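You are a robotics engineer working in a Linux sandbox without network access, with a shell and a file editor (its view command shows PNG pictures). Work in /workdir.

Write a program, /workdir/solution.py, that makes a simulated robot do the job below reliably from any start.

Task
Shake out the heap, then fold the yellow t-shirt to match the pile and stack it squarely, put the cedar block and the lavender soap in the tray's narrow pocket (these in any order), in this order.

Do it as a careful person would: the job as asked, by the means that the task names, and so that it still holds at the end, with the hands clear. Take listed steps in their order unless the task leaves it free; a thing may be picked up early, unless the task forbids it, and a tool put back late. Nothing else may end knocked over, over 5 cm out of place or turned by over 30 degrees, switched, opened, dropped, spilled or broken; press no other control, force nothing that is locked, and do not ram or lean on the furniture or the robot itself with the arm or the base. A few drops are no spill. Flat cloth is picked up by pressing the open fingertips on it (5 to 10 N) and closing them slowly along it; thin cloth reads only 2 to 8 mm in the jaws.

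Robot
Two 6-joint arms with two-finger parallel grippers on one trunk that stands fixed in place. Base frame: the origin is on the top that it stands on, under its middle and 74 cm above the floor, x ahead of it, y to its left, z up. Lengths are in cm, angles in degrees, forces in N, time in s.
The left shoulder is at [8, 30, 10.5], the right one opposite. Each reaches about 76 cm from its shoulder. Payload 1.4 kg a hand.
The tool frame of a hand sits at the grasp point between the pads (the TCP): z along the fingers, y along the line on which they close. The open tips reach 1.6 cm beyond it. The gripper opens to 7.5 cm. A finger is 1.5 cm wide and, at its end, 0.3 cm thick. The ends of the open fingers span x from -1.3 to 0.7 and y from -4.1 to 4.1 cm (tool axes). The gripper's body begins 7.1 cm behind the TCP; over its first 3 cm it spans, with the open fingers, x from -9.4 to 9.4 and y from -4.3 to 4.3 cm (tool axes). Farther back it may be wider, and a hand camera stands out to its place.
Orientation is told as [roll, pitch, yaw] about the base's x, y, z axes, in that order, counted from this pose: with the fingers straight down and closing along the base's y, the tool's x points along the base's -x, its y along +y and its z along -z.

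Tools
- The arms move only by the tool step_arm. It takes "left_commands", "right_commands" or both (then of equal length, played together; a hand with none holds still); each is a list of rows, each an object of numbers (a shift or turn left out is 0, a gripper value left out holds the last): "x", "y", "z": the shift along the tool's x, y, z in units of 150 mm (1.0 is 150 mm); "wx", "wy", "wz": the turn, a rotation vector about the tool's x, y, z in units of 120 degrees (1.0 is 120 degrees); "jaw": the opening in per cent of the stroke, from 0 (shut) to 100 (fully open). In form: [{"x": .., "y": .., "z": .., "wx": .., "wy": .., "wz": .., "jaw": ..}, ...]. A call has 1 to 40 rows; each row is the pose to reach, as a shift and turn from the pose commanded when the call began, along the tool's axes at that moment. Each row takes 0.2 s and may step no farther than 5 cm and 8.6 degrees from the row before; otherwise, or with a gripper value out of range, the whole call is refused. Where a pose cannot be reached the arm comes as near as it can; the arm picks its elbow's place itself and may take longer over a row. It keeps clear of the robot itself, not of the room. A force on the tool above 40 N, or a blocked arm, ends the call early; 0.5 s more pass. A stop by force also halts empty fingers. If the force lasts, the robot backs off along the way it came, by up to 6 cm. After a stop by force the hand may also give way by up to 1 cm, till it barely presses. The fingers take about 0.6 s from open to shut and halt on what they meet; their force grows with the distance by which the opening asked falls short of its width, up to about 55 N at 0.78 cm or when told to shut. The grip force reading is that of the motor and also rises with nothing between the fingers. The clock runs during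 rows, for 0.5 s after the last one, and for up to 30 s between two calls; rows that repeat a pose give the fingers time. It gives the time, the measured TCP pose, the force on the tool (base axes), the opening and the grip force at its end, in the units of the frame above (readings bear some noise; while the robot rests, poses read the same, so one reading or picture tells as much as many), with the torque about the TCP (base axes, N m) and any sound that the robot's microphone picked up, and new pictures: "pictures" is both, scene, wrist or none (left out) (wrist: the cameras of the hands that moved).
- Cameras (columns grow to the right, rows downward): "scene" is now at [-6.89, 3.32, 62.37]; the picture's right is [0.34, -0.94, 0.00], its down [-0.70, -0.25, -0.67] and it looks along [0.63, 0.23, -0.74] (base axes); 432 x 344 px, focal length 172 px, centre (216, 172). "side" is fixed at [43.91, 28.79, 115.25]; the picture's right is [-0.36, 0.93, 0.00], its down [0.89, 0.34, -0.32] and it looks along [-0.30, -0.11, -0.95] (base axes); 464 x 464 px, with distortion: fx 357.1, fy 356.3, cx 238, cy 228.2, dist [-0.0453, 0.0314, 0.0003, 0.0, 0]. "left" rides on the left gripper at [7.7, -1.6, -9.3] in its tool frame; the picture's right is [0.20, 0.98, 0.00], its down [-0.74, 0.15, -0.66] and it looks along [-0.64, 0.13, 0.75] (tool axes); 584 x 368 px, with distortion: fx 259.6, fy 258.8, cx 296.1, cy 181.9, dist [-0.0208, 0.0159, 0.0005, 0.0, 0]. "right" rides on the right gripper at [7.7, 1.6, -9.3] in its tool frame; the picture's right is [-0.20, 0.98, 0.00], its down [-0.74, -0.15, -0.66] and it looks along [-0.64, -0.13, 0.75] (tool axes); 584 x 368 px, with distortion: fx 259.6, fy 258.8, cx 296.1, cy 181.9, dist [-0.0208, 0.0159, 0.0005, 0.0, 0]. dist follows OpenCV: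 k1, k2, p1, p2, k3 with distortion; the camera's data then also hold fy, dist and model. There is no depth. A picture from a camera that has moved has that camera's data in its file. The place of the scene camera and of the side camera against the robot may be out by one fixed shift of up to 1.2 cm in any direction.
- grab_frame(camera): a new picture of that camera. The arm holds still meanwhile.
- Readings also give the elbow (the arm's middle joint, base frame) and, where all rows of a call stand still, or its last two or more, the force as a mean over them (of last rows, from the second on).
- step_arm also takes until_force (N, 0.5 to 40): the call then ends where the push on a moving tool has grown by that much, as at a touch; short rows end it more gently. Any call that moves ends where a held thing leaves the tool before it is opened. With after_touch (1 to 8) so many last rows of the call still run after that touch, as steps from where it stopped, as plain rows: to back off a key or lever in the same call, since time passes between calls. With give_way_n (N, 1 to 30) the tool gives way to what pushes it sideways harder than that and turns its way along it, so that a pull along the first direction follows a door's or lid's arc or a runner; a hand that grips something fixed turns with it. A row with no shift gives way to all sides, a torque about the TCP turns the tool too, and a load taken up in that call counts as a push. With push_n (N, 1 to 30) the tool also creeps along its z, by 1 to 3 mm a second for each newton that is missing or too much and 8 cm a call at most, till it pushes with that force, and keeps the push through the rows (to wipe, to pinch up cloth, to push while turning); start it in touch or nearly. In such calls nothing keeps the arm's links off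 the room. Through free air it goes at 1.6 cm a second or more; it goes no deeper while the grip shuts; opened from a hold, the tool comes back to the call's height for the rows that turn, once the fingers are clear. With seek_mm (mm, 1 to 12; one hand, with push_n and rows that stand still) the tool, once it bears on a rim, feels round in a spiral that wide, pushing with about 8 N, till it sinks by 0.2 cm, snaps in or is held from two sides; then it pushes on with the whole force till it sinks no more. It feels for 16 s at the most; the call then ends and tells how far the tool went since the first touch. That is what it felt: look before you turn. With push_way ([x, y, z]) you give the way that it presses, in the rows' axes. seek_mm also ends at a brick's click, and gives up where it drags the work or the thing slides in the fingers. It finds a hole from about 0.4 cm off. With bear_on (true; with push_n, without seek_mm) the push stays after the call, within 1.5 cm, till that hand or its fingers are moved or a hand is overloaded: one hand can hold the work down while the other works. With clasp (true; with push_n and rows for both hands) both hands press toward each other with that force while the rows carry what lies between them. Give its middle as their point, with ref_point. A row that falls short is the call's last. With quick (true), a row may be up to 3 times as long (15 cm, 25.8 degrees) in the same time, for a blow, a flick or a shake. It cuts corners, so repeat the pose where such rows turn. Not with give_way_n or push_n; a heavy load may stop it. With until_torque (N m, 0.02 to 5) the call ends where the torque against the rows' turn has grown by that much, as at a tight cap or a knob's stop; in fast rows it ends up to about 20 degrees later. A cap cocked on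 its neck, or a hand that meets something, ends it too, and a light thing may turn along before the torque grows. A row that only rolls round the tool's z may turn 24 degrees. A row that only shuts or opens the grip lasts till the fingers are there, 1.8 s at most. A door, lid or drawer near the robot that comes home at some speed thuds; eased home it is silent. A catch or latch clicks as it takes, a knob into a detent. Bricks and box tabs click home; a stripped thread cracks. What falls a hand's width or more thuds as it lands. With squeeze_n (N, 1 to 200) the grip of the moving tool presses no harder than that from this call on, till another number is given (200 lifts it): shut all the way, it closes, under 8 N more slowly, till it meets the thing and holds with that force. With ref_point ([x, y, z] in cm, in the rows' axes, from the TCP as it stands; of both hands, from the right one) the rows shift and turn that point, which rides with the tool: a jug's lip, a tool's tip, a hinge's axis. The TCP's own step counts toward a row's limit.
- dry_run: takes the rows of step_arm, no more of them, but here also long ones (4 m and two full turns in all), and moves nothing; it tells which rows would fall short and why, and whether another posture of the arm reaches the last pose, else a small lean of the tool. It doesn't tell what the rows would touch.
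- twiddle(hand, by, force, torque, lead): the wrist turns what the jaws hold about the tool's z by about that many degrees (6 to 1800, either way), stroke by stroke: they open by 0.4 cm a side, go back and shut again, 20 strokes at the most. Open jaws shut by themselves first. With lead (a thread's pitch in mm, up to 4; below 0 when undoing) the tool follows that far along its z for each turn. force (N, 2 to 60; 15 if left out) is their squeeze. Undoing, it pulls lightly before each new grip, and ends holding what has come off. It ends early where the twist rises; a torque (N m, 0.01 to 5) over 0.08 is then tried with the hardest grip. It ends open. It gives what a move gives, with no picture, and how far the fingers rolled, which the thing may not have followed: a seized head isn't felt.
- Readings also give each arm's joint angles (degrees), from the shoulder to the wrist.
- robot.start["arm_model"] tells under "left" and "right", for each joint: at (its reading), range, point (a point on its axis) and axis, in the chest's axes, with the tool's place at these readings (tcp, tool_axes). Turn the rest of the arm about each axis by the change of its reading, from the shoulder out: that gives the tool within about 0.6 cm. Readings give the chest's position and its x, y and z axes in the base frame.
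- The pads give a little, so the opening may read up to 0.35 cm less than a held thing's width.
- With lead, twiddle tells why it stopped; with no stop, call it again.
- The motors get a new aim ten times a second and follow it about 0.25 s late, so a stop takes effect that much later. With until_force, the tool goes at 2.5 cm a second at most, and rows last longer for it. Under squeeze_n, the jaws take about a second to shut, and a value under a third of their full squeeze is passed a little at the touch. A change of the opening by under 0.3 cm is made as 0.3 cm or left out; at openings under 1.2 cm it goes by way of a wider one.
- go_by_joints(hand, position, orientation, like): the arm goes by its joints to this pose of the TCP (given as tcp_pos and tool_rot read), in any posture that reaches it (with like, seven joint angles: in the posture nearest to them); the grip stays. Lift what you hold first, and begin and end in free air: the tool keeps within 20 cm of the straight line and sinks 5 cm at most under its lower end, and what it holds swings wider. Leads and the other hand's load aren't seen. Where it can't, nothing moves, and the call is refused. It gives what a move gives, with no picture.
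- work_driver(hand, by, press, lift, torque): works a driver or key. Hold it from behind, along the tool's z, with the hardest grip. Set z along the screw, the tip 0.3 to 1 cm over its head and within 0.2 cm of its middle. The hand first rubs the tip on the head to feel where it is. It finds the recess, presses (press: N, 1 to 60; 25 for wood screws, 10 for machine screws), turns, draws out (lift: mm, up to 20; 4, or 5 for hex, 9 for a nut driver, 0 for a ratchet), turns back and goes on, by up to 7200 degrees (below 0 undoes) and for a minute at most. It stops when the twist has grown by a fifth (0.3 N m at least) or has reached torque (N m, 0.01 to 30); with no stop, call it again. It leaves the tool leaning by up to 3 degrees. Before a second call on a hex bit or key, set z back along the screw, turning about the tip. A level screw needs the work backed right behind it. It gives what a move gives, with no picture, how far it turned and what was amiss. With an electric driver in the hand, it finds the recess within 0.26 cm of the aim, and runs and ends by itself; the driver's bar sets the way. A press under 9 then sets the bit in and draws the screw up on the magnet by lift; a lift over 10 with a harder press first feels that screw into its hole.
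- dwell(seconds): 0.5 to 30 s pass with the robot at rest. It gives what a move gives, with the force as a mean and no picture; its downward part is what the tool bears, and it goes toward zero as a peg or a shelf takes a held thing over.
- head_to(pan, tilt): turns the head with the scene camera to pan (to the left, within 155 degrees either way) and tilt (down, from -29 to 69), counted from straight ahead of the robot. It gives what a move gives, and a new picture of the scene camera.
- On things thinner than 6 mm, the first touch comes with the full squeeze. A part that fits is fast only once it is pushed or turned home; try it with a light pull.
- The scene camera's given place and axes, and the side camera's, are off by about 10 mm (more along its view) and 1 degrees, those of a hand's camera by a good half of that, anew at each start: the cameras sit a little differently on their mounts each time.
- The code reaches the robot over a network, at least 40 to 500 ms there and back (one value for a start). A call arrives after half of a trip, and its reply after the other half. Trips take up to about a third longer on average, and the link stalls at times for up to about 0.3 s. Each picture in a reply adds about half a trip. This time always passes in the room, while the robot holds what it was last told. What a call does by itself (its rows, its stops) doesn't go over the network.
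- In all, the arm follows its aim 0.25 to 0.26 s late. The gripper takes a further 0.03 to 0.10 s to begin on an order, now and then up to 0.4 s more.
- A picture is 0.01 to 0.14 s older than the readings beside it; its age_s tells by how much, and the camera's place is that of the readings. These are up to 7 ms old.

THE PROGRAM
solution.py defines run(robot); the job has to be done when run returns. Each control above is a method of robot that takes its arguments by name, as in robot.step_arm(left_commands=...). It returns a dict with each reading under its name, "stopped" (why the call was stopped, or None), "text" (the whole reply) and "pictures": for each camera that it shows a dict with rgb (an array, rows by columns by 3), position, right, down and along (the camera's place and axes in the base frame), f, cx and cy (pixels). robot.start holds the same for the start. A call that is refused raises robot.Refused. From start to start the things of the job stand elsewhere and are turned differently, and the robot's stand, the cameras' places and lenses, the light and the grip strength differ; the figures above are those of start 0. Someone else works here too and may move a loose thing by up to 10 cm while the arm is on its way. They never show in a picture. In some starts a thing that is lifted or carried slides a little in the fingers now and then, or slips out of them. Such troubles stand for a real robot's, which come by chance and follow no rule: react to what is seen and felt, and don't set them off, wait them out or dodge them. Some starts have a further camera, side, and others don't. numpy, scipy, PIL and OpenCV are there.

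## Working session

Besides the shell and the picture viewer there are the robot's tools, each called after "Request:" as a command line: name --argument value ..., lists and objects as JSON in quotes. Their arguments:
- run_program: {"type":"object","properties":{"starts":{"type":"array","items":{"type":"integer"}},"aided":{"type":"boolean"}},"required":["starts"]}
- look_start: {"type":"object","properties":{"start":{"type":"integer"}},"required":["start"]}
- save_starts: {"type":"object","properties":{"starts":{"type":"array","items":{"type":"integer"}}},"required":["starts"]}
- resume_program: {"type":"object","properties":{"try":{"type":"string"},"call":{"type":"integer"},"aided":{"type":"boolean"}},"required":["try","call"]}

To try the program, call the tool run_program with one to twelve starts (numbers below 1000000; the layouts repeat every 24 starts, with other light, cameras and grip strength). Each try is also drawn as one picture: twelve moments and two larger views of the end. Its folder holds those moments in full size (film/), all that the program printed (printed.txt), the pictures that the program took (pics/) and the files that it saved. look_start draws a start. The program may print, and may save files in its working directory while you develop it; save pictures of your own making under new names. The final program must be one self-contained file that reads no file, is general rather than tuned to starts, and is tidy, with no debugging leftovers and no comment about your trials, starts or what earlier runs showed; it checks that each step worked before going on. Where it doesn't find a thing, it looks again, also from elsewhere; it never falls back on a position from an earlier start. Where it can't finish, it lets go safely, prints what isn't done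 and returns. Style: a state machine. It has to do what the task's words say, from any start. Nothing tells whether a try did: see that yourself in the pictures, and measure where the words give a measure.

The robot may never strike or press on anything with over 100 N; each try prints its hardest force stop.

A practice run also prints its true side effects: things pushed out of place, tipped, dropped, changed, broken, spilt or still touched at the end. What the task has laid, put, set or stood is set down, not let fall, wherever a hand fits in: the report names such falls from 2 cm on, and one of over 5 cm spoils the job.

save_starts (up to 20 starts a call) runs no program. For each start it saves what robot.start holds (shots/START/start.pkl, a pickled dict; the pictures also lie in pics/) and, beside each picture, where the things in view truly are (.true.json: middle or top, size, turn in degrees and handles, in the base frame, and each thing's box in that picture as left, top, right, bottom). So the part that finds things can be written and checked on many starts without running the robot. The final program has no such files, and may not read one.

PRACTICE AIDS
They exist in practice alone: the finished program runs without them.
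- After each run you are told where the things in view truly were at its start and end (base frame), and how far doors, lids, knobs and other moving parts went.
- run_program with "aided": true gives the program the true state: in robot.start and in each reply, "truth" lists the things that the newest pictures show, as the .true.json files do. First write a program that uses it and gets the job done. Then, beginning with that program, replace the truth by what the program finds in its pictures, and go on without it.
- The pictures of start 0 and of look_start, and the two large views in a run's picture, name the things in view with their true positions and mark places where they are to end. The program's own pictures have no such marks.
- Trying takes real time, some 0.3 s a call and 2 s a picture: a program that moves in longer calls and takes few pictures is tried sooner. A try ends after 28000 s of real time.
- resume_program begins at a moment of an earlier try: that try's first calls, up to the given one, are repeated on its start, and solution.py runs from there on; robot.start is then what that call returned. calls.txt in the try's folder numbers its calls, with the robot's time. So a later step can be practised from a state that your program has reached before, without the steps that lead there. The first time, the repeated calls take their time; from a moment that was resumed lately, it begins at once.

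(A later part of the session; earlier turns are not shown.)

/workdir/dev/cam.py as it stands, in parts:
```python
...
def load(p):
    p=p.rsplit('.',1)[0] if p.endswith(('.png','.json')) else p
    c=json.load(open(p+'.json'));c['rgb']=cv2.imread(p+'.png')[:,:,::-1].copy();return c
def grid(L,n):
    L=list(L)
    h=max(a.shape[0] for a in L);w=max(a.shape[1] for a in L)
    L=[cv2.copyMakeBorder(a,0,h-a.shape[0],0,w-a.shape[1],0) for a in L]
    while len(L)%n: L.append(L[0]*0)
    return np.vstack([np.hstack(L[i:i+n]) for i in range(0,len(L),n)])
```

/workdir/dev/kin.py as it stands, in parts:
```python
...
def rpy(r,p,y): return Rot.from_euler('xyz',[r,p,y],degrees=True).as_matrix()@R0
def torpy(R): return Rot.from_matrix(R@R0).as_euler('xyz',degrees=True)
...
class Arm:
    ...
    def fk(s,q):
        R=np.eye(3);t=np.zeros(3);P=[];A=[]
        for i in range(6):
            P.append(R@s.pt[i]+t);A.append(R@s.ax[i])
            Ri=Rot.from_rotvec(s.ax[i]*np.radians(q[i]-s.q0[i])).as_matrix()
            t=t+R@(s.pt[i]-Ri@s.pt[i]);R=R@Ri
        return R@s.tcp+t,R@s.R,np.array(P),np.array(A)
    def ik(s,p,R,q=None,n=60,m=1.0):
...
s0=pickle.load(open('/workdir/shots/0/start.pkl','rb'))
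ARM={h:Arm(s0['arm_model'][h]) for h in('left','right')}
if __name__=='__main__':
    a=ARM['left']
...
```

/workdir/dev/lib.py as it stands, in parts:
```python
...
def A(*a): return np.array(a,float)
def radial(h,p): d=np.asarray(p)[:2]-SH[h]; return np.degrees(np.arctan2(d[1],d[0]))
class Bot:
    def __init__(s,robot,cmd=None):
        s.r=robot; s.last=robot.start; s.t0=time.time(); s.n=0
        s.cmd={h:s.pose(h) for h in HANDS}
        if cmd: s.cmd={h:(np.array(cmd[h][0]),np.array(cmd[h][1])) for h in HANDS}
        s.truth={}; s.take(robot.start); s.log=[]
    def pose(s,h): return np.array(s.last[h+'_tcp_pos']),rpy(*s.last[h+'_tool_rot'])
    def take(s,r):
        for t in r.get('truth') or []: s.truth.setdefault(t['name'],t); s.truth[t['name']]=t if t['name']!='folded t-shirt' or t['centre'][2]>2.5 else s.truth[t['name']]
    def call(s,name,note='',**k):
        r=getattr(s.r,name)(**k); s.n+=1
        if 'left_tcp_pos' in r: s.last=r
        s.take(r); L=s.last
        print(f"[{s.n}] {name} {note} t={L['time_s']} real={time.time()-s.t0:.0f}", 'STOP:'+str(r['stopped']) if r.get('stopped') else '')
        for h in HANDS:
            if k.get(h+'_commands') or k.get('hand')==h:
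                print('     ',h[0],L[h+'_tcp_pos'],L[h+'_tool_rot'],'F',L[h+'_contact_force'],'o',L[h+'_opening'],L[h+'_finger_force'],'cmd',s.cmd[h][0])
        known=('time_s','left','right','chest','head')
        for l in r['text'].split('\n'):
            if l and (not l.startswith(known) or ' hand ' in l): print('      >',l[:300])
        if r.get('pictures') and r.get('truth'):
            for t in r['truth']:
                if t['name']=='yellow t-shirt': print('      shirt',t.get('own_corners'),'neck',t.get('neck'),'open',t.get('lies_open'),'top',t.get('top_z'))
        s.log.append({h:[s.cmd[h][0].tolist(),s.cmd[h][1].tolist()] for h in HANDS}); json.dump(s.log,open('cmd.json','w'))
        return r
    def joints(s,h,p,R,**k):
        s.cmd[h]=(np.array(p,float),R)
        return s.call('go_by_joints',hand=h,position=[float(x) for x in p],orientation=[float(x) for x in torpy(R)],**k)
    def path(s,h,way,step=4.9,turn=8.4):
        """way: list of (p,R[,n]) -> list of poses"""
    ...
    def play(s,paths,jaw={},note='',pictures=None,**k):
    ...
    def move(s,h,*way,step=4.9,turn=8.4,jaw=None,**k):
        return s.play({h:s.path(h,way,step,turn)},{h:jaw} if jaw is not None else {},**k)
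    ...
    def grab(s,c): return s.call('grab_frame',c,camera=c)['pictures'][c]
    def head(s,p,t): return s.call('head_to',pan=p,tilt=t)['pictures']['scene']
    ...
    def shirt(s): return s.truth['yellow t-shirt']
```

Request:
run_program --starts '[0,4,2]' --aided true

```text
start 0: the program crashed; ended at 16 s after 9 calls; force stops 0; side effects: tee is still touched; picture: runs/005_start0/film.png
truly, at the start (base frame, cm): yellow t-shirt middle [27.8, 14.9, 3.2], its own corners (two of the hem, then the upper outer ends) [[35.7, 15.4, 0.1], [28.5, 14.5, 0.1], [22.8, 24.7, 0.1], [33.3, 7.2, 0.1]], the middle of its top edge [19.4, 17.1, 0.5], 20% lying open; cedar block middle [36.3, -16.6, 1.0], turned 81.0 degrees; tray's narrow pocket top [16.3, 63.0, 0.4], turned 90.0 degrees; lavender soap middle [28.9, -13.7, 1.0], turned 62.0 degrees; folded t-shirt middle [33.9, 63.2, 3.6], turned 91.0 degrees; folded t-shirt middle [33.1, 63.1, 1.5], turned 89.0 degrees; drawer tray middle [30.5, 63.0, 1.3], turned 90.0 degrees
truly, at the end (base frame, cm): yellow t-shirt middle [43.3, -0.4, 52.8], its own corners (two of the hem, then the upper outer ends) [[47.8, 1.0, 48.1], [46.2, -1.8, 54.9], [45.6, -1.9, 42.7], [48.3, 2.1, 41.8]], the middle of its top edge [40.4, -6.3, 44.5], 13% lying open; cedar block middle [36.3, -16.6, 1.0], turned 81.0 degrees; tray's narrow pocket top [16.3, 63.0, 0.4], turned 90.0 degrees; lavender soap middle [28.9, -13.7, 1.0], turned 62.0 degrees
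[1] go_by_joints  t=1.3 real=1 
      r [30.1, -40.07, 22.38] [-0.4, -30.2, -0.1] F [1.0, 0.4, 1.7] o 7.5 0.0 cmd [ 30. -40.  22.]
[2] go_by_joints  t=2.6 real=2 
      l [27.98, 14.62, 14.83] [-0.4, -0.2, -34.1] F [3.1, -2.2, 1.6] o 7.5 0.0 cmd [27.8 14.9 15. ]
[3] step_arm  t=3.7 real=7 
      l [27.91, 14.56, 6.61] [-0.5, -1.4, -34.5] F [0.0, 0.8, 1.4] o 7.5 0.0 cmd [27.8 14.9  6. ]
[4] step_arm  t=6.6 real=38 
      l [27.88, 14.79, 6.3] [-0.2, -0.5, -34.6] F [0.8, -0.7, 1.9] o 0.82 50.9 cmd [27.8 14.9  6. ]
[5] step_arm  t=10.1 real=74 
      l [38.33, 2.33, 56.9] [-178.9, -77.0, 138.1] F [-1.5, 1.7, -5.0] o 0.8 50.6 cmd [38.  2. 58.]
[6] head_to  t=11.6 real=89 
      shirt [[48.8, 0.5, 47.5], [46.3, -2.4, 54.1], [46.5, -2.1, 41.7], [49.7, 1.0, 41.4]] neck [41.4, -6.6, 43.5] open 0.13 top 60.0
[7] grab_frame side t=11.6 real=93 
      > taken
      shirt [[48.7, 0.5, 47.5], [46.3, -2.4, 54.1], [46.6, -2.1, 41.7], [49.4, 0.9, 41.3]] neck [41.5, -6.7, 43.5] open 0.13 top 60.0
[8] step_arm  t=15.8 real=132 
      l [38.01, 2.24, 57.99] [-179.0, -74.9, 137.9] F [-0.5, 1.2, -1.0] o 0.8 50.3 cmd [38.  2. 58.]
      shirt [[47.8, 1.1, 48.1], [46.2, -1.8, 54.9], [45.6, -1.6, 42.7], [48.3, 2.2, 41.8]] neck [40.3, -5.9, 44.4] open 0.12 top 61.0
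Traceback (most recent call last):
  File "solution.py", line 16, in run
    b.joints('right',[25,-32,32],rpy(0,-120,65))
    ~~~~~~~~^^^^^^^^^^^^^^^^^^^^^^^^^^^^^^^^^^^^
  File "/workdir/dev/lib.py", line 36, in joints
    return s.call('go_by_joints',hand=h,position=[float(x) for x in p],orientation=[float(x) for x in torpy(R)],**k)
           ~~~~~~^^^^^^^^^^^^^^^^^^^^^^^^^^^^^^^^^^^^^^^^^^^^^^^^^^^^^^^^^^^^^^^^^^^^^^^^^^^^^^^^^^^^^^^^^^^^^^^^^^^
  File "/workdir/dev/lib.py", line 19, in call
    r=getattr(s.r,name)(**k); s.n+=1
Refused: it found no way there; nothing moved

start 4: the program crashed; ended at 17 s after 9 calls; force stops 0; side effects: tee is still touched; picture: runs/005_start4/film.png
truly, at the start (base frame, cm): yellow t-shirt middle [24.5, 0.6, 3.2], its own corners (two of the hem, then the upper outer ends) [[31.5, 4.3, 0.1], [25.3, 0.6, 0.1], [15.9, 7.5, 0.1], [32.7, -4.1, 0.1]], the middle of its top edge [16.0, -0.8, 0.5], 21% lying open; cedar block middle [32.2, -18.3, 1.0], turned 82.0 degrees; tray's narrow pocket top [9.9, 58.2, 0.4], turned 90.0 degrees; lavender soap middle [24.0, -23.9, 1.0], turned 102.0 degrees; folded t-shirt middle [27.5, 58.3, 3.6], turned 90.0 degrees; folded t-shirt middle [26.7, 58.2, 1.5], turned 89.0 degrees; drawer tray middle [24.1, 58.1, 1.3], turned 90.0 degrees
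truly, at the end (base frame, cm): yellow t-shirt middle [40.1, 0.3, 53.6], its own corners (two of the hem, then the upper outer ends) [[43.3, 0.5, 42.8], [43.9, -1.2, 50.9], [38.1, -4.4, 44.1], [45.3, 3.7, 41.3]], the middle of its top edge [41.1, -7.3, 50.4], 12% lying open; cedar block middle [32.2, -18.3, 1.0], turned 82.0 degrees; tray's narrow pocket top [9.9, 58.2, 0.4], turned 90.0 degrees; lavender soap middle [24.0, -23.9, 1.0], turned 102.0 degrees
[1] go_by_joints  t=1.3 real=1 
      r [29.94, -40.0, 22.23] [-0.3, -30.1, 0.0] F [0.1, -0.3, 0.8] o 7.5 0.1 cmd [ 30. -40.  22.]
[2] go_by_joints  t=2.9 real=3 
      l [24.28, 0.57, 15.03] [-0.6, -0.4, -58.2] F [-3.0, 3.0, -2.6] o 7.5 0.0 cmd [24.5  0.6 15. ]
[3] step_arm  t=4.0 real=9 
      l [24.43, 0.18, 6.26] [-0.5, -1.0, -58.0] F [1.0, -2.2, 1.9] o 7.5 0.1 cmd [24.5  0.6  6. ]
[4] step_arm  t=6.9 real=42 
      l [24.34, 0.38, 5.99] [-0.4, -0.6, -57.9] F [-0.7, -0.9, 0.9] o 0.75 42.3 cmd [24.5  0.6  6. ]
[5] step_arm  t=10.4 real=78 
      l [37.86, 1.55, 56.71] [178.4, -76.8, 139.2] F [-3.2, 1.9, -6.9] o 0.71 40.7 cmd [38.  2. 58.]
[6] head_to  t=11.9 real=94 
      shirt [[44.1, -2.0, 43.1], [43.3, -2.5, 50.5], [38.0, -4.5, 42.4], [47.0, -0.7, 41.2]] neck [40.6, -7.9, 48.8] open 0.12 top 63.1
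[7] grab_frame side t=11.9 real=98 
      > taken
      shirt [[44.0, -2.3, 43.1], [43.2, -2.6, 50.5], [37.9, -4.7, 42.5], [47.0, -1.0, 41.2]] neck [40.6, -8.0, 48.8] open 0.12 top 63.1
[8] step_arm  t=16.1 real=133 
      l [37.91, 2.03, 58.32] [178.9, -74.7, 139.5] F [-1.7, -0.2, -1.5] o 0.7 39.2 cmd [38.  2. 58.]
      shirt [[43.4, 0.5, 42.8], [43.9, -1.2, 50.9], [38.2, -4.5, 44.1], [45.4, 3.6, 41.4]] neck [41.2, -7.4, 50.5] open 0.12 top 64.7
Traceback (most recent call last):
  File "solution.py", line 16, in run
    b.joints('right',[25,-32,32],rpy(0,-120,65))
    ~~~~~~~~^^^^^^^^^^^^^^^^^^^^^^^^^^^^^^^^^^^^
  File "/workdir/dev/lib.py", line 36, in joints
    return s.call('go_by_joints',hand=h,position=[float(x) for x in p],orientation=[float(x) for x in torpy(R)],**k)
           ~~~~~~^^^^^^^^^^^^^^^^^^^^^^^^^^^^^^^^^^^^^^^^^^^^^^^^^^^^^^^^^^^^^^^^^^^^^^^^^^^^^^^^^^^^^^^^^^^^^^^^^^^
  File "/workdir/dev/lib.py", line 19, in call
    r=getattr(s.r,name)(**k); s.n+=1
Refused: it found no way there; nothing moved

start 2: the program crashed; ended at 19 s after 9 calls; force stops 0; side effects: tee is still touched; picture: runs/005_start2/film.png
truly, at the start (base frame, cm): yellow t-shirt middle [13.9, 5.1, 3.2], its own corners (two of the hem, then the upper outer ends) [[21.8, 5.5, 0.1], [14.6, 4.7, 0.1], [9.0, 15.0, 0.1], [19.3, -2.7, 0.1]], the middle of its top edge [5.5, 7.4, 0.5], 20% lying open; cedar block middle [23.2, -14.5, 1.0], turned 89.0 degrees; tray's narrow pocket top [1.3, 63.0, 0.4], turned 90.0 degrees; lavender soap middle [13.6, -18.6, 1.0], turned 63.0 degrees; folded t-shirt middle [18.9, 63.2, 3.6], turned 91.0 degrees; folded t-shirt middle [18.1, 63.1, 1.5], turned 89.0 degrees; drawer tray middle [15.5, 63.0, 1.3],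 turned 90.0 degrees
truly, at the end (base frame, cm): yellow t-shirt middle [39.7, 1.1, 52.2], its own corners (two of the hem, then the upper outer ends) [[43.3, 2.0, 40.9], [44.4, 0.3, 48.3], [38.8, -3.9, 42.8], [39.1, 7.4, 39.3]], the middle of its top edge [41.8, -6.9, 48.9], 12% lying open; cedar block middle [23.2, -14.5, 1.0], turned 89.0 degrees; tray's narrow pocket top [1.3, 63.0, 0.4], turned 90.0 degrees; lavender soap middle [13.6, -18.6, 1.0], turned 63.0 degrees
[1] go_by_joints  t=1.3 real=1 
      r [30.11, -40.06, 22.21] [-0.4, -30.3, 0.0] F [1.3, 1.1, 1.8] o 7.5 0.0 cmd [ 30. -40.  22.]
[2] go_by_joints  t=2.8 real=3 
      l [14.02, 4.53, 14.82] [-0.4, -0.4, -72.3] F [1.7, -3.2, 0.6] o 7.5 0.0 cmd [13.9  5.1 15. ]
[3] step_arm  t=3.8 real=7 
      l [13.93, 4.73, 6.46] [-0.5, -1.1, -72.2] F [-0.4, -2.1, 1.9] o 7.5 0.1 cmd [13.9  5.1  6. ]
[4] step_arm  t=9.9 real=61 
      l [13.86, 4.93, 6.24] [-0.4, -0.7, -72.3] F [-0.4, -0.8, 1.1] o 0.65 17.8 cmd [13.9  5.1  6. ]
[5] step_arm  t=13.3 real=93 
      l [37.75, 1.74, 56.63] [178.0, -77.1, 139.6] F [-1.5, 3.4, -5.3] o 0.47 54.9 cmd [38.  2. 58.]
[6] head_to  t=14.7 real=105 
      shirt [[43.7, 0.3, 40.2], [43.9, -1.0, 47.2], [38.2, -4.7, 41.7], [40.7, 6.8, 38.7]] neck [41.8, -7.6, 47.8] open 0.12 top 62.6
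[7] grab_frame side t=14.7 real=106 
      > taken
      shirt [[43.7, 0.4, 40.2], [43.9, -1.0, 47.2], [38.4, -4.9, 41.7], [40.8, 7.0, 38.8]] neck [41.8, -7.6, 47.8] open 0.12 top 62.6
[8] step_arm  t=18.5 real=134 
      l [37.67, 2.19, 57.76] [178.4, -75.1, 139.7] F [-0.1, 0.2, -2.7] o 0.47 55.4 cmd [38.  2. 58.]
      shirt [[43.2, 1.4, 40.9], [44.4, 0.1, 48.3], [38.5, -3.8, 42.8], [39.2, 7.2, 39.3]] neck [41.3, -7.0, 48.9] open 0.12 top 63.7
Traceback (most recent call last):
  File "solution.py", line 16, in run
    b.joints('right',[25,-32,32],rpy(0,-120,65))
    ~~~~~~~~^^^^^^^^^^^^^^^^^^^^^^^^^^^^^^^^^^^^
  File "/workdir/dev/lib.py", line 36, in joints
    return s.call('go_by_joints',hand=h,position=[float(x) for x in p],orientation=[float(x) for x in torpy(R)],**k)
           ~~~~~~^^^^^^^^^^^^^^^^^^^^^^^^^^^^^^^^^^^^^^^^^^^^^^^^^^^^^^^^^^^^^^^^^^^^^^^^^^^^^^^^^^^^^^^^^^^^^^^^^^^
  File "/workdir/dev/lib.py", line 19, in call
    r=getattr(s.r,name)(**k); s.n+=1
Refused: it found no way there; nothing moved
```

```bash
cd /workdir; ls runs
```

```text
003_start2
004_start0
005_start0
005_start2
005_start4
```

```bash
cd /workdir/dev; ls ../runs/005_start0/pics; python3 -c "
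from cam import *
import glob
L=[]
for s in (0,4,2):
    for f in sorted(glob.glob(f'../runs/005_start{s}/pics/00[1-9]*.png')):
        a=cv2.imread(f); L.append(a)
cv2.imwrite('../out/a.png',grid(L,3))
"
```

```text
000_left.json
000_left.png
000_right.json
000_right.png
000_scene.json
000_scene.png
000_side.json
000_side.png
007_scene.json
007_scene.png
008_side.json
008_side.png
009_scene.json
009_scene.png
```

View /workdir/out/a.png

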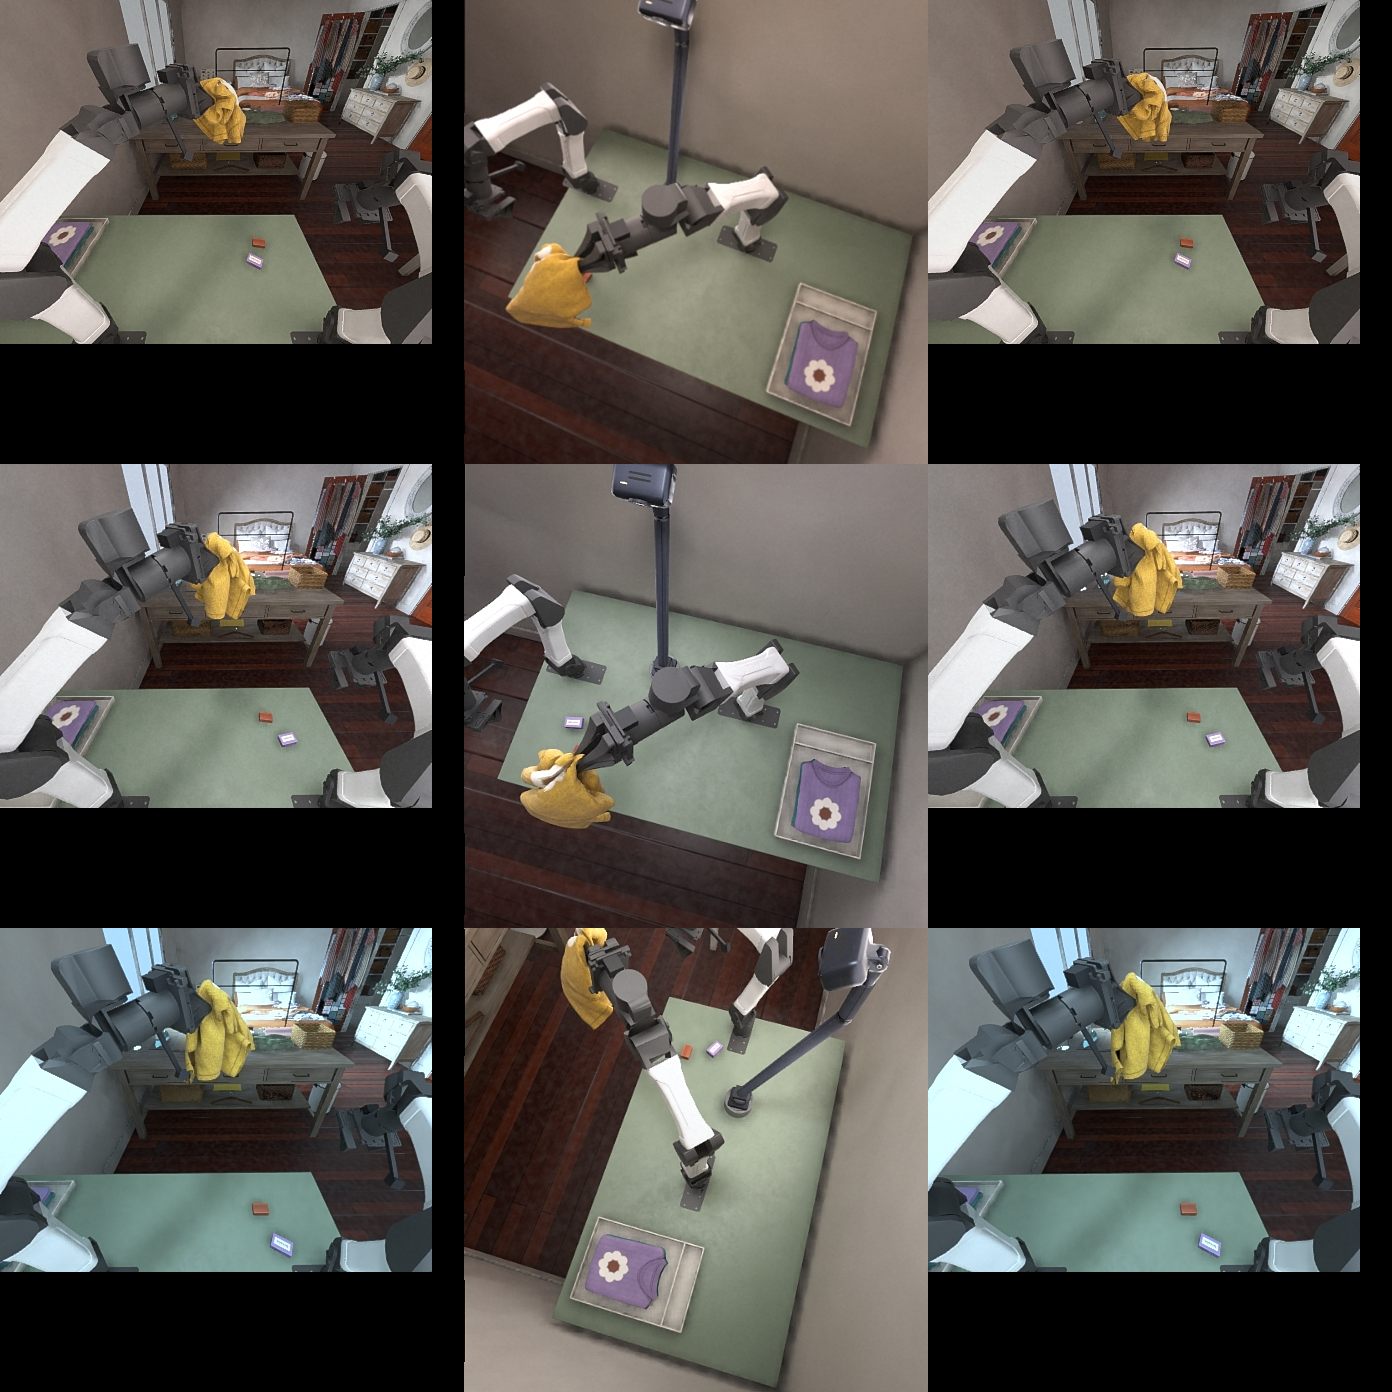

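```bash
cd /workdir
cat > solution.py <<'E'
import sys; sys.path.insert(0,'/workdir/dev')
from lib import *
def run(robot):
    k=int(os.getcwd().split('start')[-1])//24
    b=Bot(robot); c=np.array(b.shirt['centre']); s=np.array(b.shirt['own_corners'][2]); nk=np.array(b.shirt['neck'])
    u=(nk-s)[:2]; u/=np.linalg.norm(u); v=(c-s)[:2]; v/=np.linalg.norm(v)
    g=s[:2]+v*3
    ang=np.degrees(np.arctan2(v[1],v[0]))   # direction into the cloth
    yaw=ang+90 if k%2 else ang
    rad=radial('left',g); yaw=(yaw-rad+90)%180-90+rad
    op=[50,50,30,30,80,80][k]
    b.joints('right',[25,-38,35],rpy(0,-95,50))
    b.joints('left',[g[0],g[1],15],rpy(0,0,yaw))
    b.move('left',([g[0],g[1],3],None),jaw=op,pictures='wrist')
    b.move('left',(None,None,3),push_n=7)
    b.move('left',(None,None,7),jaw=[op*.8,op*.6,op*.4,op*.2,0,0,0],push_n=7,pictures='wrist')
    b.cmd['left']=b.pose('left')
    P=A(38,8,60)
    b.move('left',([g[0]+3,g[1],10],None),([36,12,30],rpy(0,-45,radial('left',P))),(P,rpy(0,-105,radial('left',P))))
    b.head(0,35)
    R=b.cmd['left'][1]
    b.play({'left':[(P+A(0,0,d),R) for d in (-14,-14,0,0,-14,-14,0,0,0,0,0)]},quick=True,pictures='scene')
    b.grab('right')
E
```

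```text
(no output)
```

Request:
run_program --starts '[4,28,52,76,100,124]' --aided true

```text
start 4: the program crashed; ended at 0 s after 1 calls; force stops 0; side effects: none; picture: runs/006_start4/film.png
truly, at the start (base frame, cm): yellow t-shirt middle [24.5, 0.6, 3.2], its own corners (two of the hem, then the upper outer ends) [[31.5, 4.3, 0.1], [25.3, 0.6, 0.1], [15.9, 7.5, 0.1], [32.7, -4.1, 0.1]], the middle of its top edge [16.0, -0.8, 0.5], 21% lying open; cedar block middle [32.2, -18.3, 1.0], turned 82.0 degrees; tray's narrow pocket top [9.9, 58.2, 0.4], turned 90.0 degrees; lavender soap middle [24.0, -23.9, 1.0], turned 102.0 degrees; folded t-shirt middle [27.5, 58.3, 3.6], turned 90.0 degrees; folded t-shirt middle [26.7, 58.2, 1.5], turned 89.0 degrees; drawer tray middle [24.1, 58.1, 1.3], turned 90.0 degrees
truly, at the end (base frame, cm): yellow t-shirt middle [24.5, 0.6, 3.2], its own corners (two of the hem, then the upper outer ends) [[31.5, 4.3, 0.1], [25.3, 0.6, 0.1], [15.9, 7.5, 0.1], [32.7, -4.1, 0.1]], the middle of its top edge [16.0, -0.8, 0.5], 21% lying open; cedar block middle [32.2, -18.3, 1.0], turned 82.0 degrees; tray's narrow pocket top [9.9, 58.2, 0.4], turned 90.0 degrees; lavender soap middle [24.0, -23.9, 1.0], turned 102.0 degrees; folded t-shirt middle [27.5, 58.3, 3.6], turned 90.0 degrees; folded t-shirt middle [26.7, 58.2, 1.5], turned 89.0 degrees; drawer tray middle [24.1, 58.1, 1.3], turned 90.0 degrees
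Traceback (most recent call last):
  File "solution.py", line 12, in run
    b.joints('right',[25,-38,35],rpy(0,-95,50))
    ~~~~~~~~^^^^^^^^^^^^^^^^^^^^^^^^^^^^^^^^^^^
  File "/workdir/dev/lib.py", line 36, in joints
    return s.call('go_by_joints',hand=h,position=[float(x) for x in p],orientation=[float(x) for x in torpy(R)],**k)
           ~~~~~~^^^^^^^^^^^^^^^^^^^^^^^^^^^^^^^^^^^^^^^^^^^^^^^^^^^^^^^^^^^^^^^^^^^^^^^^^^^^^^^^^^^^^^^^^^^^^^^^^^^
  File "/workdir/dev/lib.py", line 19, in call
    r=getattr(s.r,name)(**k); s.n+=1
Refused: it found no way there; nothing moved

start 28: the program crashed; ended at 0 s after 1 calls; force stops 0; side effects: none; picture: runs/006_start28/film.png
truly, at the start (base frame, cm): yellow t-shirt middle [24.5, 0.6, 3.2], its own corners (two of the hem, then the upper outer ends) [[31.5, 4.3, 0.1], [25.3, 0.6, 0.1], [15.9, 7.5, 0.1], [32.7, -4.1, 0.1]], the middle of its top edge [16.0, -0.8, 0.5], 21% lying open; cedar block middle [32.2, -18.3, 1.0], turned 82.0 degrees; tray's narrow pocket top [9.9, 58.2, 0.4], turned 90.0 degrees; lavender soap middle [24.0, -23.9, 1.0], turned 102.0 degrees; folded t-shirt middle [27.5, 58.3, 3.6], turned 90.0 degrees; folded t-shirt middle [26.7, 58.2, 1.5], turned 89.0 degrees; drawer tray middle [24.1, 58.1, 1.3], turned 90.0 degrees
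truly, at the end (base frame, cm): yellow t-shirt middle [24.5, 0.6, 3.2], its own corners (two of the hem, then the upper outer ends) [[31.5, 4.3, 0.1], [25.3, 0.6, 0.1], [15.9, 7.5, 0.1], [32.7, -4.1, 0.1]], the middle of its top edge [16.0, -0.8, 0.5], 21% lying open; cedar block middle [32.2, -18.3, 1.0], turned 82.0 degrees; tray's narrow pocket top [9.9, 58.2, 0.4], turned 90.0 degrees; lavender soap middle [24.0, -23.9, 1.0], turned 102.0 degrees; folded t-shirt middle [27.5, 58.3, 3.6], turned 90.0 degrees; folded t-shirt middle [26.7, 58.2, 1.5], turned 89.0 degrees; drawer tray middle [24.1, 58.1, 1.3], turned 90.0 degrees
Traceback (most recent call last):
  File "solution.py", line 12, in run
    b.joints('right',[25,-38,35],rpy(0,-95,50))
    ~~~~~~~~^^^^^^^^^^^^^^^^^^^^^^^^^^^^^^^^^^^
  File "/workdir/dev/lib.py", line 36, in joints
    return s.call('go_by_joints',hand=h,position=[float(x) for x in p],orientation=[float(x) for x in torpy(R)],**k)
           ~~~~~~^^^^^^^^^^^^^^^^^^^^^^^^^^^^^^^^^^^^^^^^^^^^^^^^^^^^^^^^^^^^^^^^^^^^^^^^^^^^^^^^^^^^^^^^^^^^^^^^^^^
  File "/workdir/dev/lib.py", line 19, in call
    r=getattr(s.r,name)(**k); s.n+=1
Refused: it found no way there; nothing moved

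start 52: the program crashed; ended at 0 s after 1 calls; force stops 0; side effects: none; picture: runs/006_start52/film.png
truly, at the start (base frame, cm): yellow t-shirt middle [24.5, 0.6, 3.2], its own corners (two of the hem, then the upper outer ends) [[31.5, 4.3, 0.1], [25.3, 0.6, 0.1], [15.9, 7.5, 0.1], [32.7, -4.1, 0.1]], the middle of its top edge [16.0, -0.8, 0.5], 21% lying open; cedar block middle [32.2, -18.3, 1.0], turned 82.0 degrees; tray's narrow pocket top [9.9, 58.2, 0.4], turned 90.0 degrees; lavender soap middle [24.0, -23.9, 1.0], turned 102.0 degrees; folded t-shirt middle [27.5, 58.3, 3.6], turned 90.0 degrees; folded t-shirt middle [26.7, 58.2, 1.5], turned 89.0 degrees; drawer tray middle [24.1, 58.1, 1.3], turned 90.0 degrees
truly, at the end (base frame, cm): yellow t-shirt middle [24.5, 0.6, 3.2], its own corners (two of the hem, then the upper outer ends) [[31.5, 4.3, 0.1], [25.3, 0.6, 0.1], [15.9, 7.5, 0.1], [32.7, -4.1, 0.1]], the middle of its top edge [16.0, -0.8, 0.5], 21% lying open; cedar block middle [32.2, -18.3, 1.0], turned 82.0 degrees; tray's narrow pocket top [9.9, 58.2, 0.4], turned 90.0 degrees; lavender soap middle [24.0, -23.9, 1.0], turned 102.0 degrees; folded t-shirt middle [27.5, 58.3, 3.6], turned 90.0 degrees; folded t-shirt middle [26.7, 58.2, 1.5], turned 89.0 degrees; drawer tray middle [24.1, 58.1, 1.3], turned 90.0 degrees
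Traceback (most recent call last):
  File "solution.py", line 12, in run
    b.joints('right',[25,-38,35],rpy(0,-95,50))
    ~~~~~~~~^^^^^^^^^^^^^^^^^^^^^^^^^^^^^^^^^^^
  File "/workdir/dev/lib.py", line 36, in joints
    return s.call('go_by_joints',hand=h,position=[float(x) for x in p],orientation=[float(x) for x in torpy(R)],**k)
           ~~~~~~^^^^^^^^^^^^^^^^^^^^^^^^^^^^^^^^^^^^^^^^^^^^^^^^^^^^^^^^^^^^^^^^^^^^^^^^^^^^^^^^^^^^^^^^^^^^^^^^^^^
  File "/workdir/dev/lib.py", line 19, in call
    r=getattr(s.r,name)(**k); s.n+=1
Refused: it found no way there; nothing moved

start 76: the program crashed; ended at 0 s after 1 calls; force stops 0; side effects: none; picture: runs/006_start76/film.png
truly, at the start (base frame, cm): yellow t-shirt middle [24.5, 0.6, 3.2], its own corners (two of the hem, then the upper outer ends) [[31.5, 4.3, 0.1], [25.3, 0.6, 0.1], [15.9, 7.5, 0.1], [32.7, -4.1, 0.1]], the middle of its top edge [16.0, -0.8, 0.5], 21% lying open; cedar block middle [32.2, -18.3, 1.0], turned 82.0 degrees; tray's narrow pocket top [9.9, 58.2, 0.4], turned 90.0 degrees; lavender soap middle [24.0, -23.9, 1.0], turned 102.0 degrees; folded t-shirt middle [27.5, 58.3, 3.6], turned 90.0 degrees; folded t-shirt middle [26.7, 58.2, 1.5], turned 89.0 degrees; drawer tray middle [24.1, 58.1, 1.3], turned 90.0 degrees
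truly, at the end (base frame, cm): yellow t-shirt middle [24.5, 0.6, 3.2], its own corners (two of the hem, then the upper outer ends) [[31.5, 4.3, 0.1], [25.3, 0.6, 0.1], [15.9, 7.5, 0.1], [32.7, -4.1, 0.1]], the middle of its top edge [16.0, -0.8, 0.5], 21% lying open; cedar block middle [32.2, -18.3, 1.0], turned 82.0 degrees; tray's narrow pocket top [9.9, 58.2, 0.4], turned 90.0 degrees; lavender soap middle [24.0, -23.9, 1.0], turned 102.0 degrees; folded t-shirt middle [27.5, 58.3, 3.6], turned 90.0 degrees; folded t-shirt middle [26.7, 58.2, 1.5], turned 89.0 degrees; drawer tray middle [24.1, 58.1, 1.3], turned 90.0 degrees
Traceback (most recent call last):
  File "solution.py", line 12, in run
    b.joints('right',[25,-38,35],rpy(0,-95,50))
    ~~~~~~~~^^^^^^^^^^^^^^^^^^^^^^^^^^^^^^^^^^^
  File "/workdir/dev/lib.py", line 36, in joints
    return s.call('go_by_joints',hand=h,position=[float(x) for x in p],orientation=[float(x) for x in torpy(R)],**k)
           ~~~~~~^^^^^^^^^^^^^^^^^^^^^^^^^^^^^^^^^^^^^^^^^^^^^^^^^^^^^^^^^^^^^^^^^^^^^^^^^^^^^^^^^^^^^^^^^^^^^^^^^^^
  File "/workdir/dev/lib.py", line 19, in call
    r=getattr(s.r,name)(**k); s.n+=1
Refused: it found no way there; nothing moved

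start 100: the program crashed; ended at 0 s after 1 calls; force stops 0; side effects: none; picture: runs/006_start100/film.png
truly, at the start (base frame, cm): yellow t-shirt middle [24.5, 0.6, 3.2], its own corners (two of the hem, then the upper outer ends) [[31.5, 4.3, 0.1], [25.3, 0.6, 0.1], [15.9, 7.5, 0.1], [32.7, -4.1, 0.1]], the middle of its top edge [16.0, -0.8, 0.5], 21% lying open; cedar block middle [32.2, -18.3, 1.0], turned 82.0 degrees; tray's narrow pocket top [9.9, 58.2, 0.4], turned 90.0 degrees; lavender soap middle [24.0, -23.9, 1.0], turned 102.0 degrees; folded t-shirt middle [27.5, 58.3, 3.6], turned 90.0 degrees; folded t-shirt middle [26.7, 58.2, 1.5], turned 89.0 degrees; drawer tray middle [24.1, 58.1, 1.3], turned 90.0 degrees
truly, at the end (base frame, cm): yellow t-shirt middle [24.5, 0.6, 3.2], its own corners (two of the hem, then the upper outer ends) [[31.5, 4.3, 0.1], [25.3, 0.6, 0.1], [15.9, 7.5, 0.1], [32.7, -4.1, 0.1]], the middle of its top edge [16.0, -0.8, 0.5], 21% lying open; cedar block middle [32.2, -18.3, 1.0], turned 82.0 degrees; tray's narrow pocket top [9.9, 58.2, 0.4], turned 90.0 degrees; lavender soap middle [24.0, -23.9, 1.0], turned 102.0 degrees; folded t-shirt middle [27.5, 58.3, 3.6], turned 90.0 degrees; folded t-shirt middle [26.7, 58.2, 1.5], turned 89.0 degrees; drawer tray middle [24.1, 58.1, 1.3], turned 90.0 degrees
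Traceback (most recent call last):
  File "solution.py", line 12, in run
    b.joints('right',[25,-38,35],rpy(0,-95,50))
    ~~~~~~~~^^^^^^^^^^^^^^^^^^^^^^^^^^^^^^^^^^^
  File "/workdir/dev/lib.py", line 36, in joints
    return s.call('go_by_joints',hand=h,position=[float(x) for x in p],orientation=[float(x) for x in torpy(R)],**k)
           ~~~~~~^^^^^^^^^^^^^^^^^^^^^^^^^^^^^^^^^^^^^^^^^^^^^^^^^^^^^^^^^^^^^^^^^^^^^^^^^^^^^^^^^^^^^^^^^^^^^^^^^^^
  File "/workdir/dev/lib.py", line 19, in call
    r=getattr(s.r,name)(**k); s.n+=1
Refused: it found no way there; nothing moved

start 124: the program crashed; ended at 0 s after 1 calls; force stops 0; side effects: none; picture: runs/006_start124/film.png
truly, at the start (base frame, cm): yellow t-shirt middle [24.5, 0.6, 3.2], its own corners (two of the hem, then the upper outer ends) [[31.5, 4.3, 0.1], [25.3, 0.6, 0.1], [15.9, 7.5, 0.1], [32.7, -4.1, 0.1]], the middle of its top edge [16.0, -0.8, 0.5], 21% lying open; cedar block middle [32.2, -18.3, 1.0], turned 82.0 degrees; tray's narrow pocket top [9.9, 58.2, 0.4], turned 90.0 degrees; lavender soap middle [24.0, -23.9, 1.0], turned 102.0 degrees; folded t-shirt middle [27.5, 58.3, 3.6], turned 90.0 degrees; folded t-shirt middle [26.7, 58.2, 1.5], turned 89.0 degrees; drawer tray middle [24.1, 58.1, 1.3], turned 90.0 degrees
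truly, at the end (base frame, cm): yellow t-shirt middle [24.5, 0.6, 3.2], its own corners (two of the hem, then the upper outer ends) [[31.5, 4.3, 0.1], [25.3, 0.6, 0.1], [15.9, 7.5, 0.1], [32.7, -4.1, 0.1]], the middle of its top edge [16.0, -0.8, 0.5], 21% lying open; cedar block middle [32.2, -18.3, 1.0], turned 82.0 degrees; tray's narrow pocket top [9.9, 58.2, 0.4], turned 90.0 degrees; lavender soap middle [24.0, -23.9, 1.0], turned 102.0 degrees; folded t-shirt middle [27.5, 58.3, 3.6], turned 90.0 degrees; folded t-shirt middle [26.7, 58.2, 1.5], turned 89.0 degrees; drawer tray middle [24.1, 58.1, 1.3], turned 90.0 degrees
Traceback (most recent call last):
  File "solution.py", line 12, in run
    b.joints('right',[25,-38,35],rpy(0,-95,50))
    ~~~~~~~~^^^^^^^^^^^^^^^^^^^^^^^^^^^^^^^^^^^
  File "/workdir/dev/lib.py", line 36, in joints
    return s.call('go_by_joints',hand=h,position=[float(x) for x in p],orientation=[float(x) for x in torpy(R)],**k)
           ~~~~~~^^^^^^^^^^^^^^^^^^^^^^^^^^^^^^^^^^^^^^^^^^^^^^^^^^^^^^^^^^^^^^^^^^^^^^^^^^^^^^^^^^^^^^^^^^^^^^^^^^^
  File "/workdir/dev/lib.py", line 19, in call
    r=getattr(s.r,name)(**k); s.n+=1
Refused: it found no way there; nothing moved
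```

```bash
cd /workdir; ls runs
```

```text
003_start2
004_start0
005_start0
005_start2
005_start4
006_start100
006_start124
006_start28
006_start4
006_start52
006_start76
```

```bash
cd /workdir/dev; cat > mock.py <<'E'
"""Kinematics-only stand-in for the robot: python3 mock.py START [program]"""
import sys,pickle,json,glob,runpy,os,copy,numpy as np
sys.path.insert(0,'/workdir/dev')
from kin import *
class Refused(Exception): pass
class Mock:
    Refused=Refused
    def __init__(s,i):
        s.start=pickle.load(open(f'/workdir/shots/{i%24}/start.pkl','rb'))
        s.start['truth']=json.load(open(f'/workdir/shots/{i%24}/pics/000_side.true.json'))['things']
        s.st={k:v for k,v in s.start.items() if k not in('pictures','arm_model')};s.st['text']=''
        s.cmd={h:(np.array(s.st[h+'_tcp_pos']),rpy(*s.st[h+'_tool_rot'])) for h in ARM}
        s.q={h:ARM[h].q0.copy() for h in ARM}
    def reply(s,pics=()):
        for h in ARM:
            p,R,_,_=ARM[h].fk(s.q[h]);s.st[h+'_tcp_pos']=[round(float(x),2) for x in p];s.st[h+'_tool_rot']=[round(float(x),1) for x in torpy(R)]
            q=list(s.q[h]);s.st[h+'_joint angles']=q[:2]+[0]+q[2:]
        s.st['time_s']=round(s.st['time_s'],1)
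        return dict(s.st,pictures={c:s.start['pictures'][c] for c in pics})
    def step_arm(s,left_commands=None,right_commands=None,pictures=None,quick=False,**k):
        m=3 if quick else 1;moved=[]
        for h,rows in(('left',left_commands),('right',right_commands)):
            if not rows: continue
            moved.append(h);assert len(rows)<=40
            p0,R0=s.cmd[h];pp,Rp=p0,R0;worst=0
            for r in rows:
                p=p0+R0@np.array([r.get(a,0) for a in'xyz'])*15;R=R0@Rot.from_rotvec(np.radians([120*r.get(a,0) for a in('wx','wy','wz')])).as_matrix()
                if np.linalg.norm(p-pp)>5*m or np.degrees(Rot.from_matrix(Rp.T@R).magnitude())>8.6*m: raise Refused('row too long')
                s.q[h],e=ARM[h].ik(p,R,s.q[h]);pp,Rp=p,R
                if e>max(.3,worst): worst=e;w=(p,torpy(R),s.q[h])
                if 'jaw' in r: s.st[h+'_opening']=max(.5,r['jaw']*.075)
            if worst: print('MOCK: falls short',h,round(worst,1),*w,file=sys.stderr)
            s.cmd[h]=(pp,Rp);n=len(rows)
        s.st['time_s']+=n*.2+.7
        return s.reply({None:[],'none':[],'scene':['scene'],'wrist':moved,'both':['scene']+moved}[pictures])
    def go_by_joints(s,hand,position,orientation,like=None):
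        q,e=ARM[hand].ik(np.array(position),rpy(*orientation),s.q[hand],200)
        if e>.1: raise Refused(f'no way {q} {e}')
        s.q[hand]=q;s.cmd[hand]=(np.array(position),rpy(*orientation));s.st['time_s']+=1.5;return s.reply()
    def head_to(s,pan,tilt): s.st['time_s']+=1.2;return s.reply(['scene'])
    def grab_frame(s,camera): return s.reply([camera])
    def dwell(s,seconds): s.st['time_s']+=seconds;return s.reply()
if __name__=='__main__':
    i=int(sys.argv[1]);d=f'/tmp/mock_start{i}';os.makedirs(d,exist_ok=True);os.chdir(d)
    m=Mock(i);runpy.run_path(sys.argv[2] if len(sys.argv)>2 else '/workdir/solution.py')['run'](m);print('mock time',m.st['time_s'])
E
python3 - <<'E'
s=open('lib.py').read()
s=s.replace("class Bot:","""import traceback,builtins
def print(*a): 
    with open('log.txt','a') as f: builtins.print(*a,file=f)
def safe(f):
    def g(robot):
        try: f(robot)
        except Exception as e: print(traceback.format_exc()); builtins.print('EXC',repr(e)[:200])
    return g
def variant(): return int(os.getcwd().split('start')[-1].split('_')[0])//24
class Bot:""")
open('lib.py','w').write(s)
E
cd ..; sed -i 's/^def run/@safe\ndef run/; s/\[25,-38,35\],rpy(0,-95,50)/[28,-28,40],rpy(0,-85,35)/' solution.py; for i in 4 28; do python3 dev/mock.py $i; done
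```

```text
mock time 15.7
mock time 17.1
```

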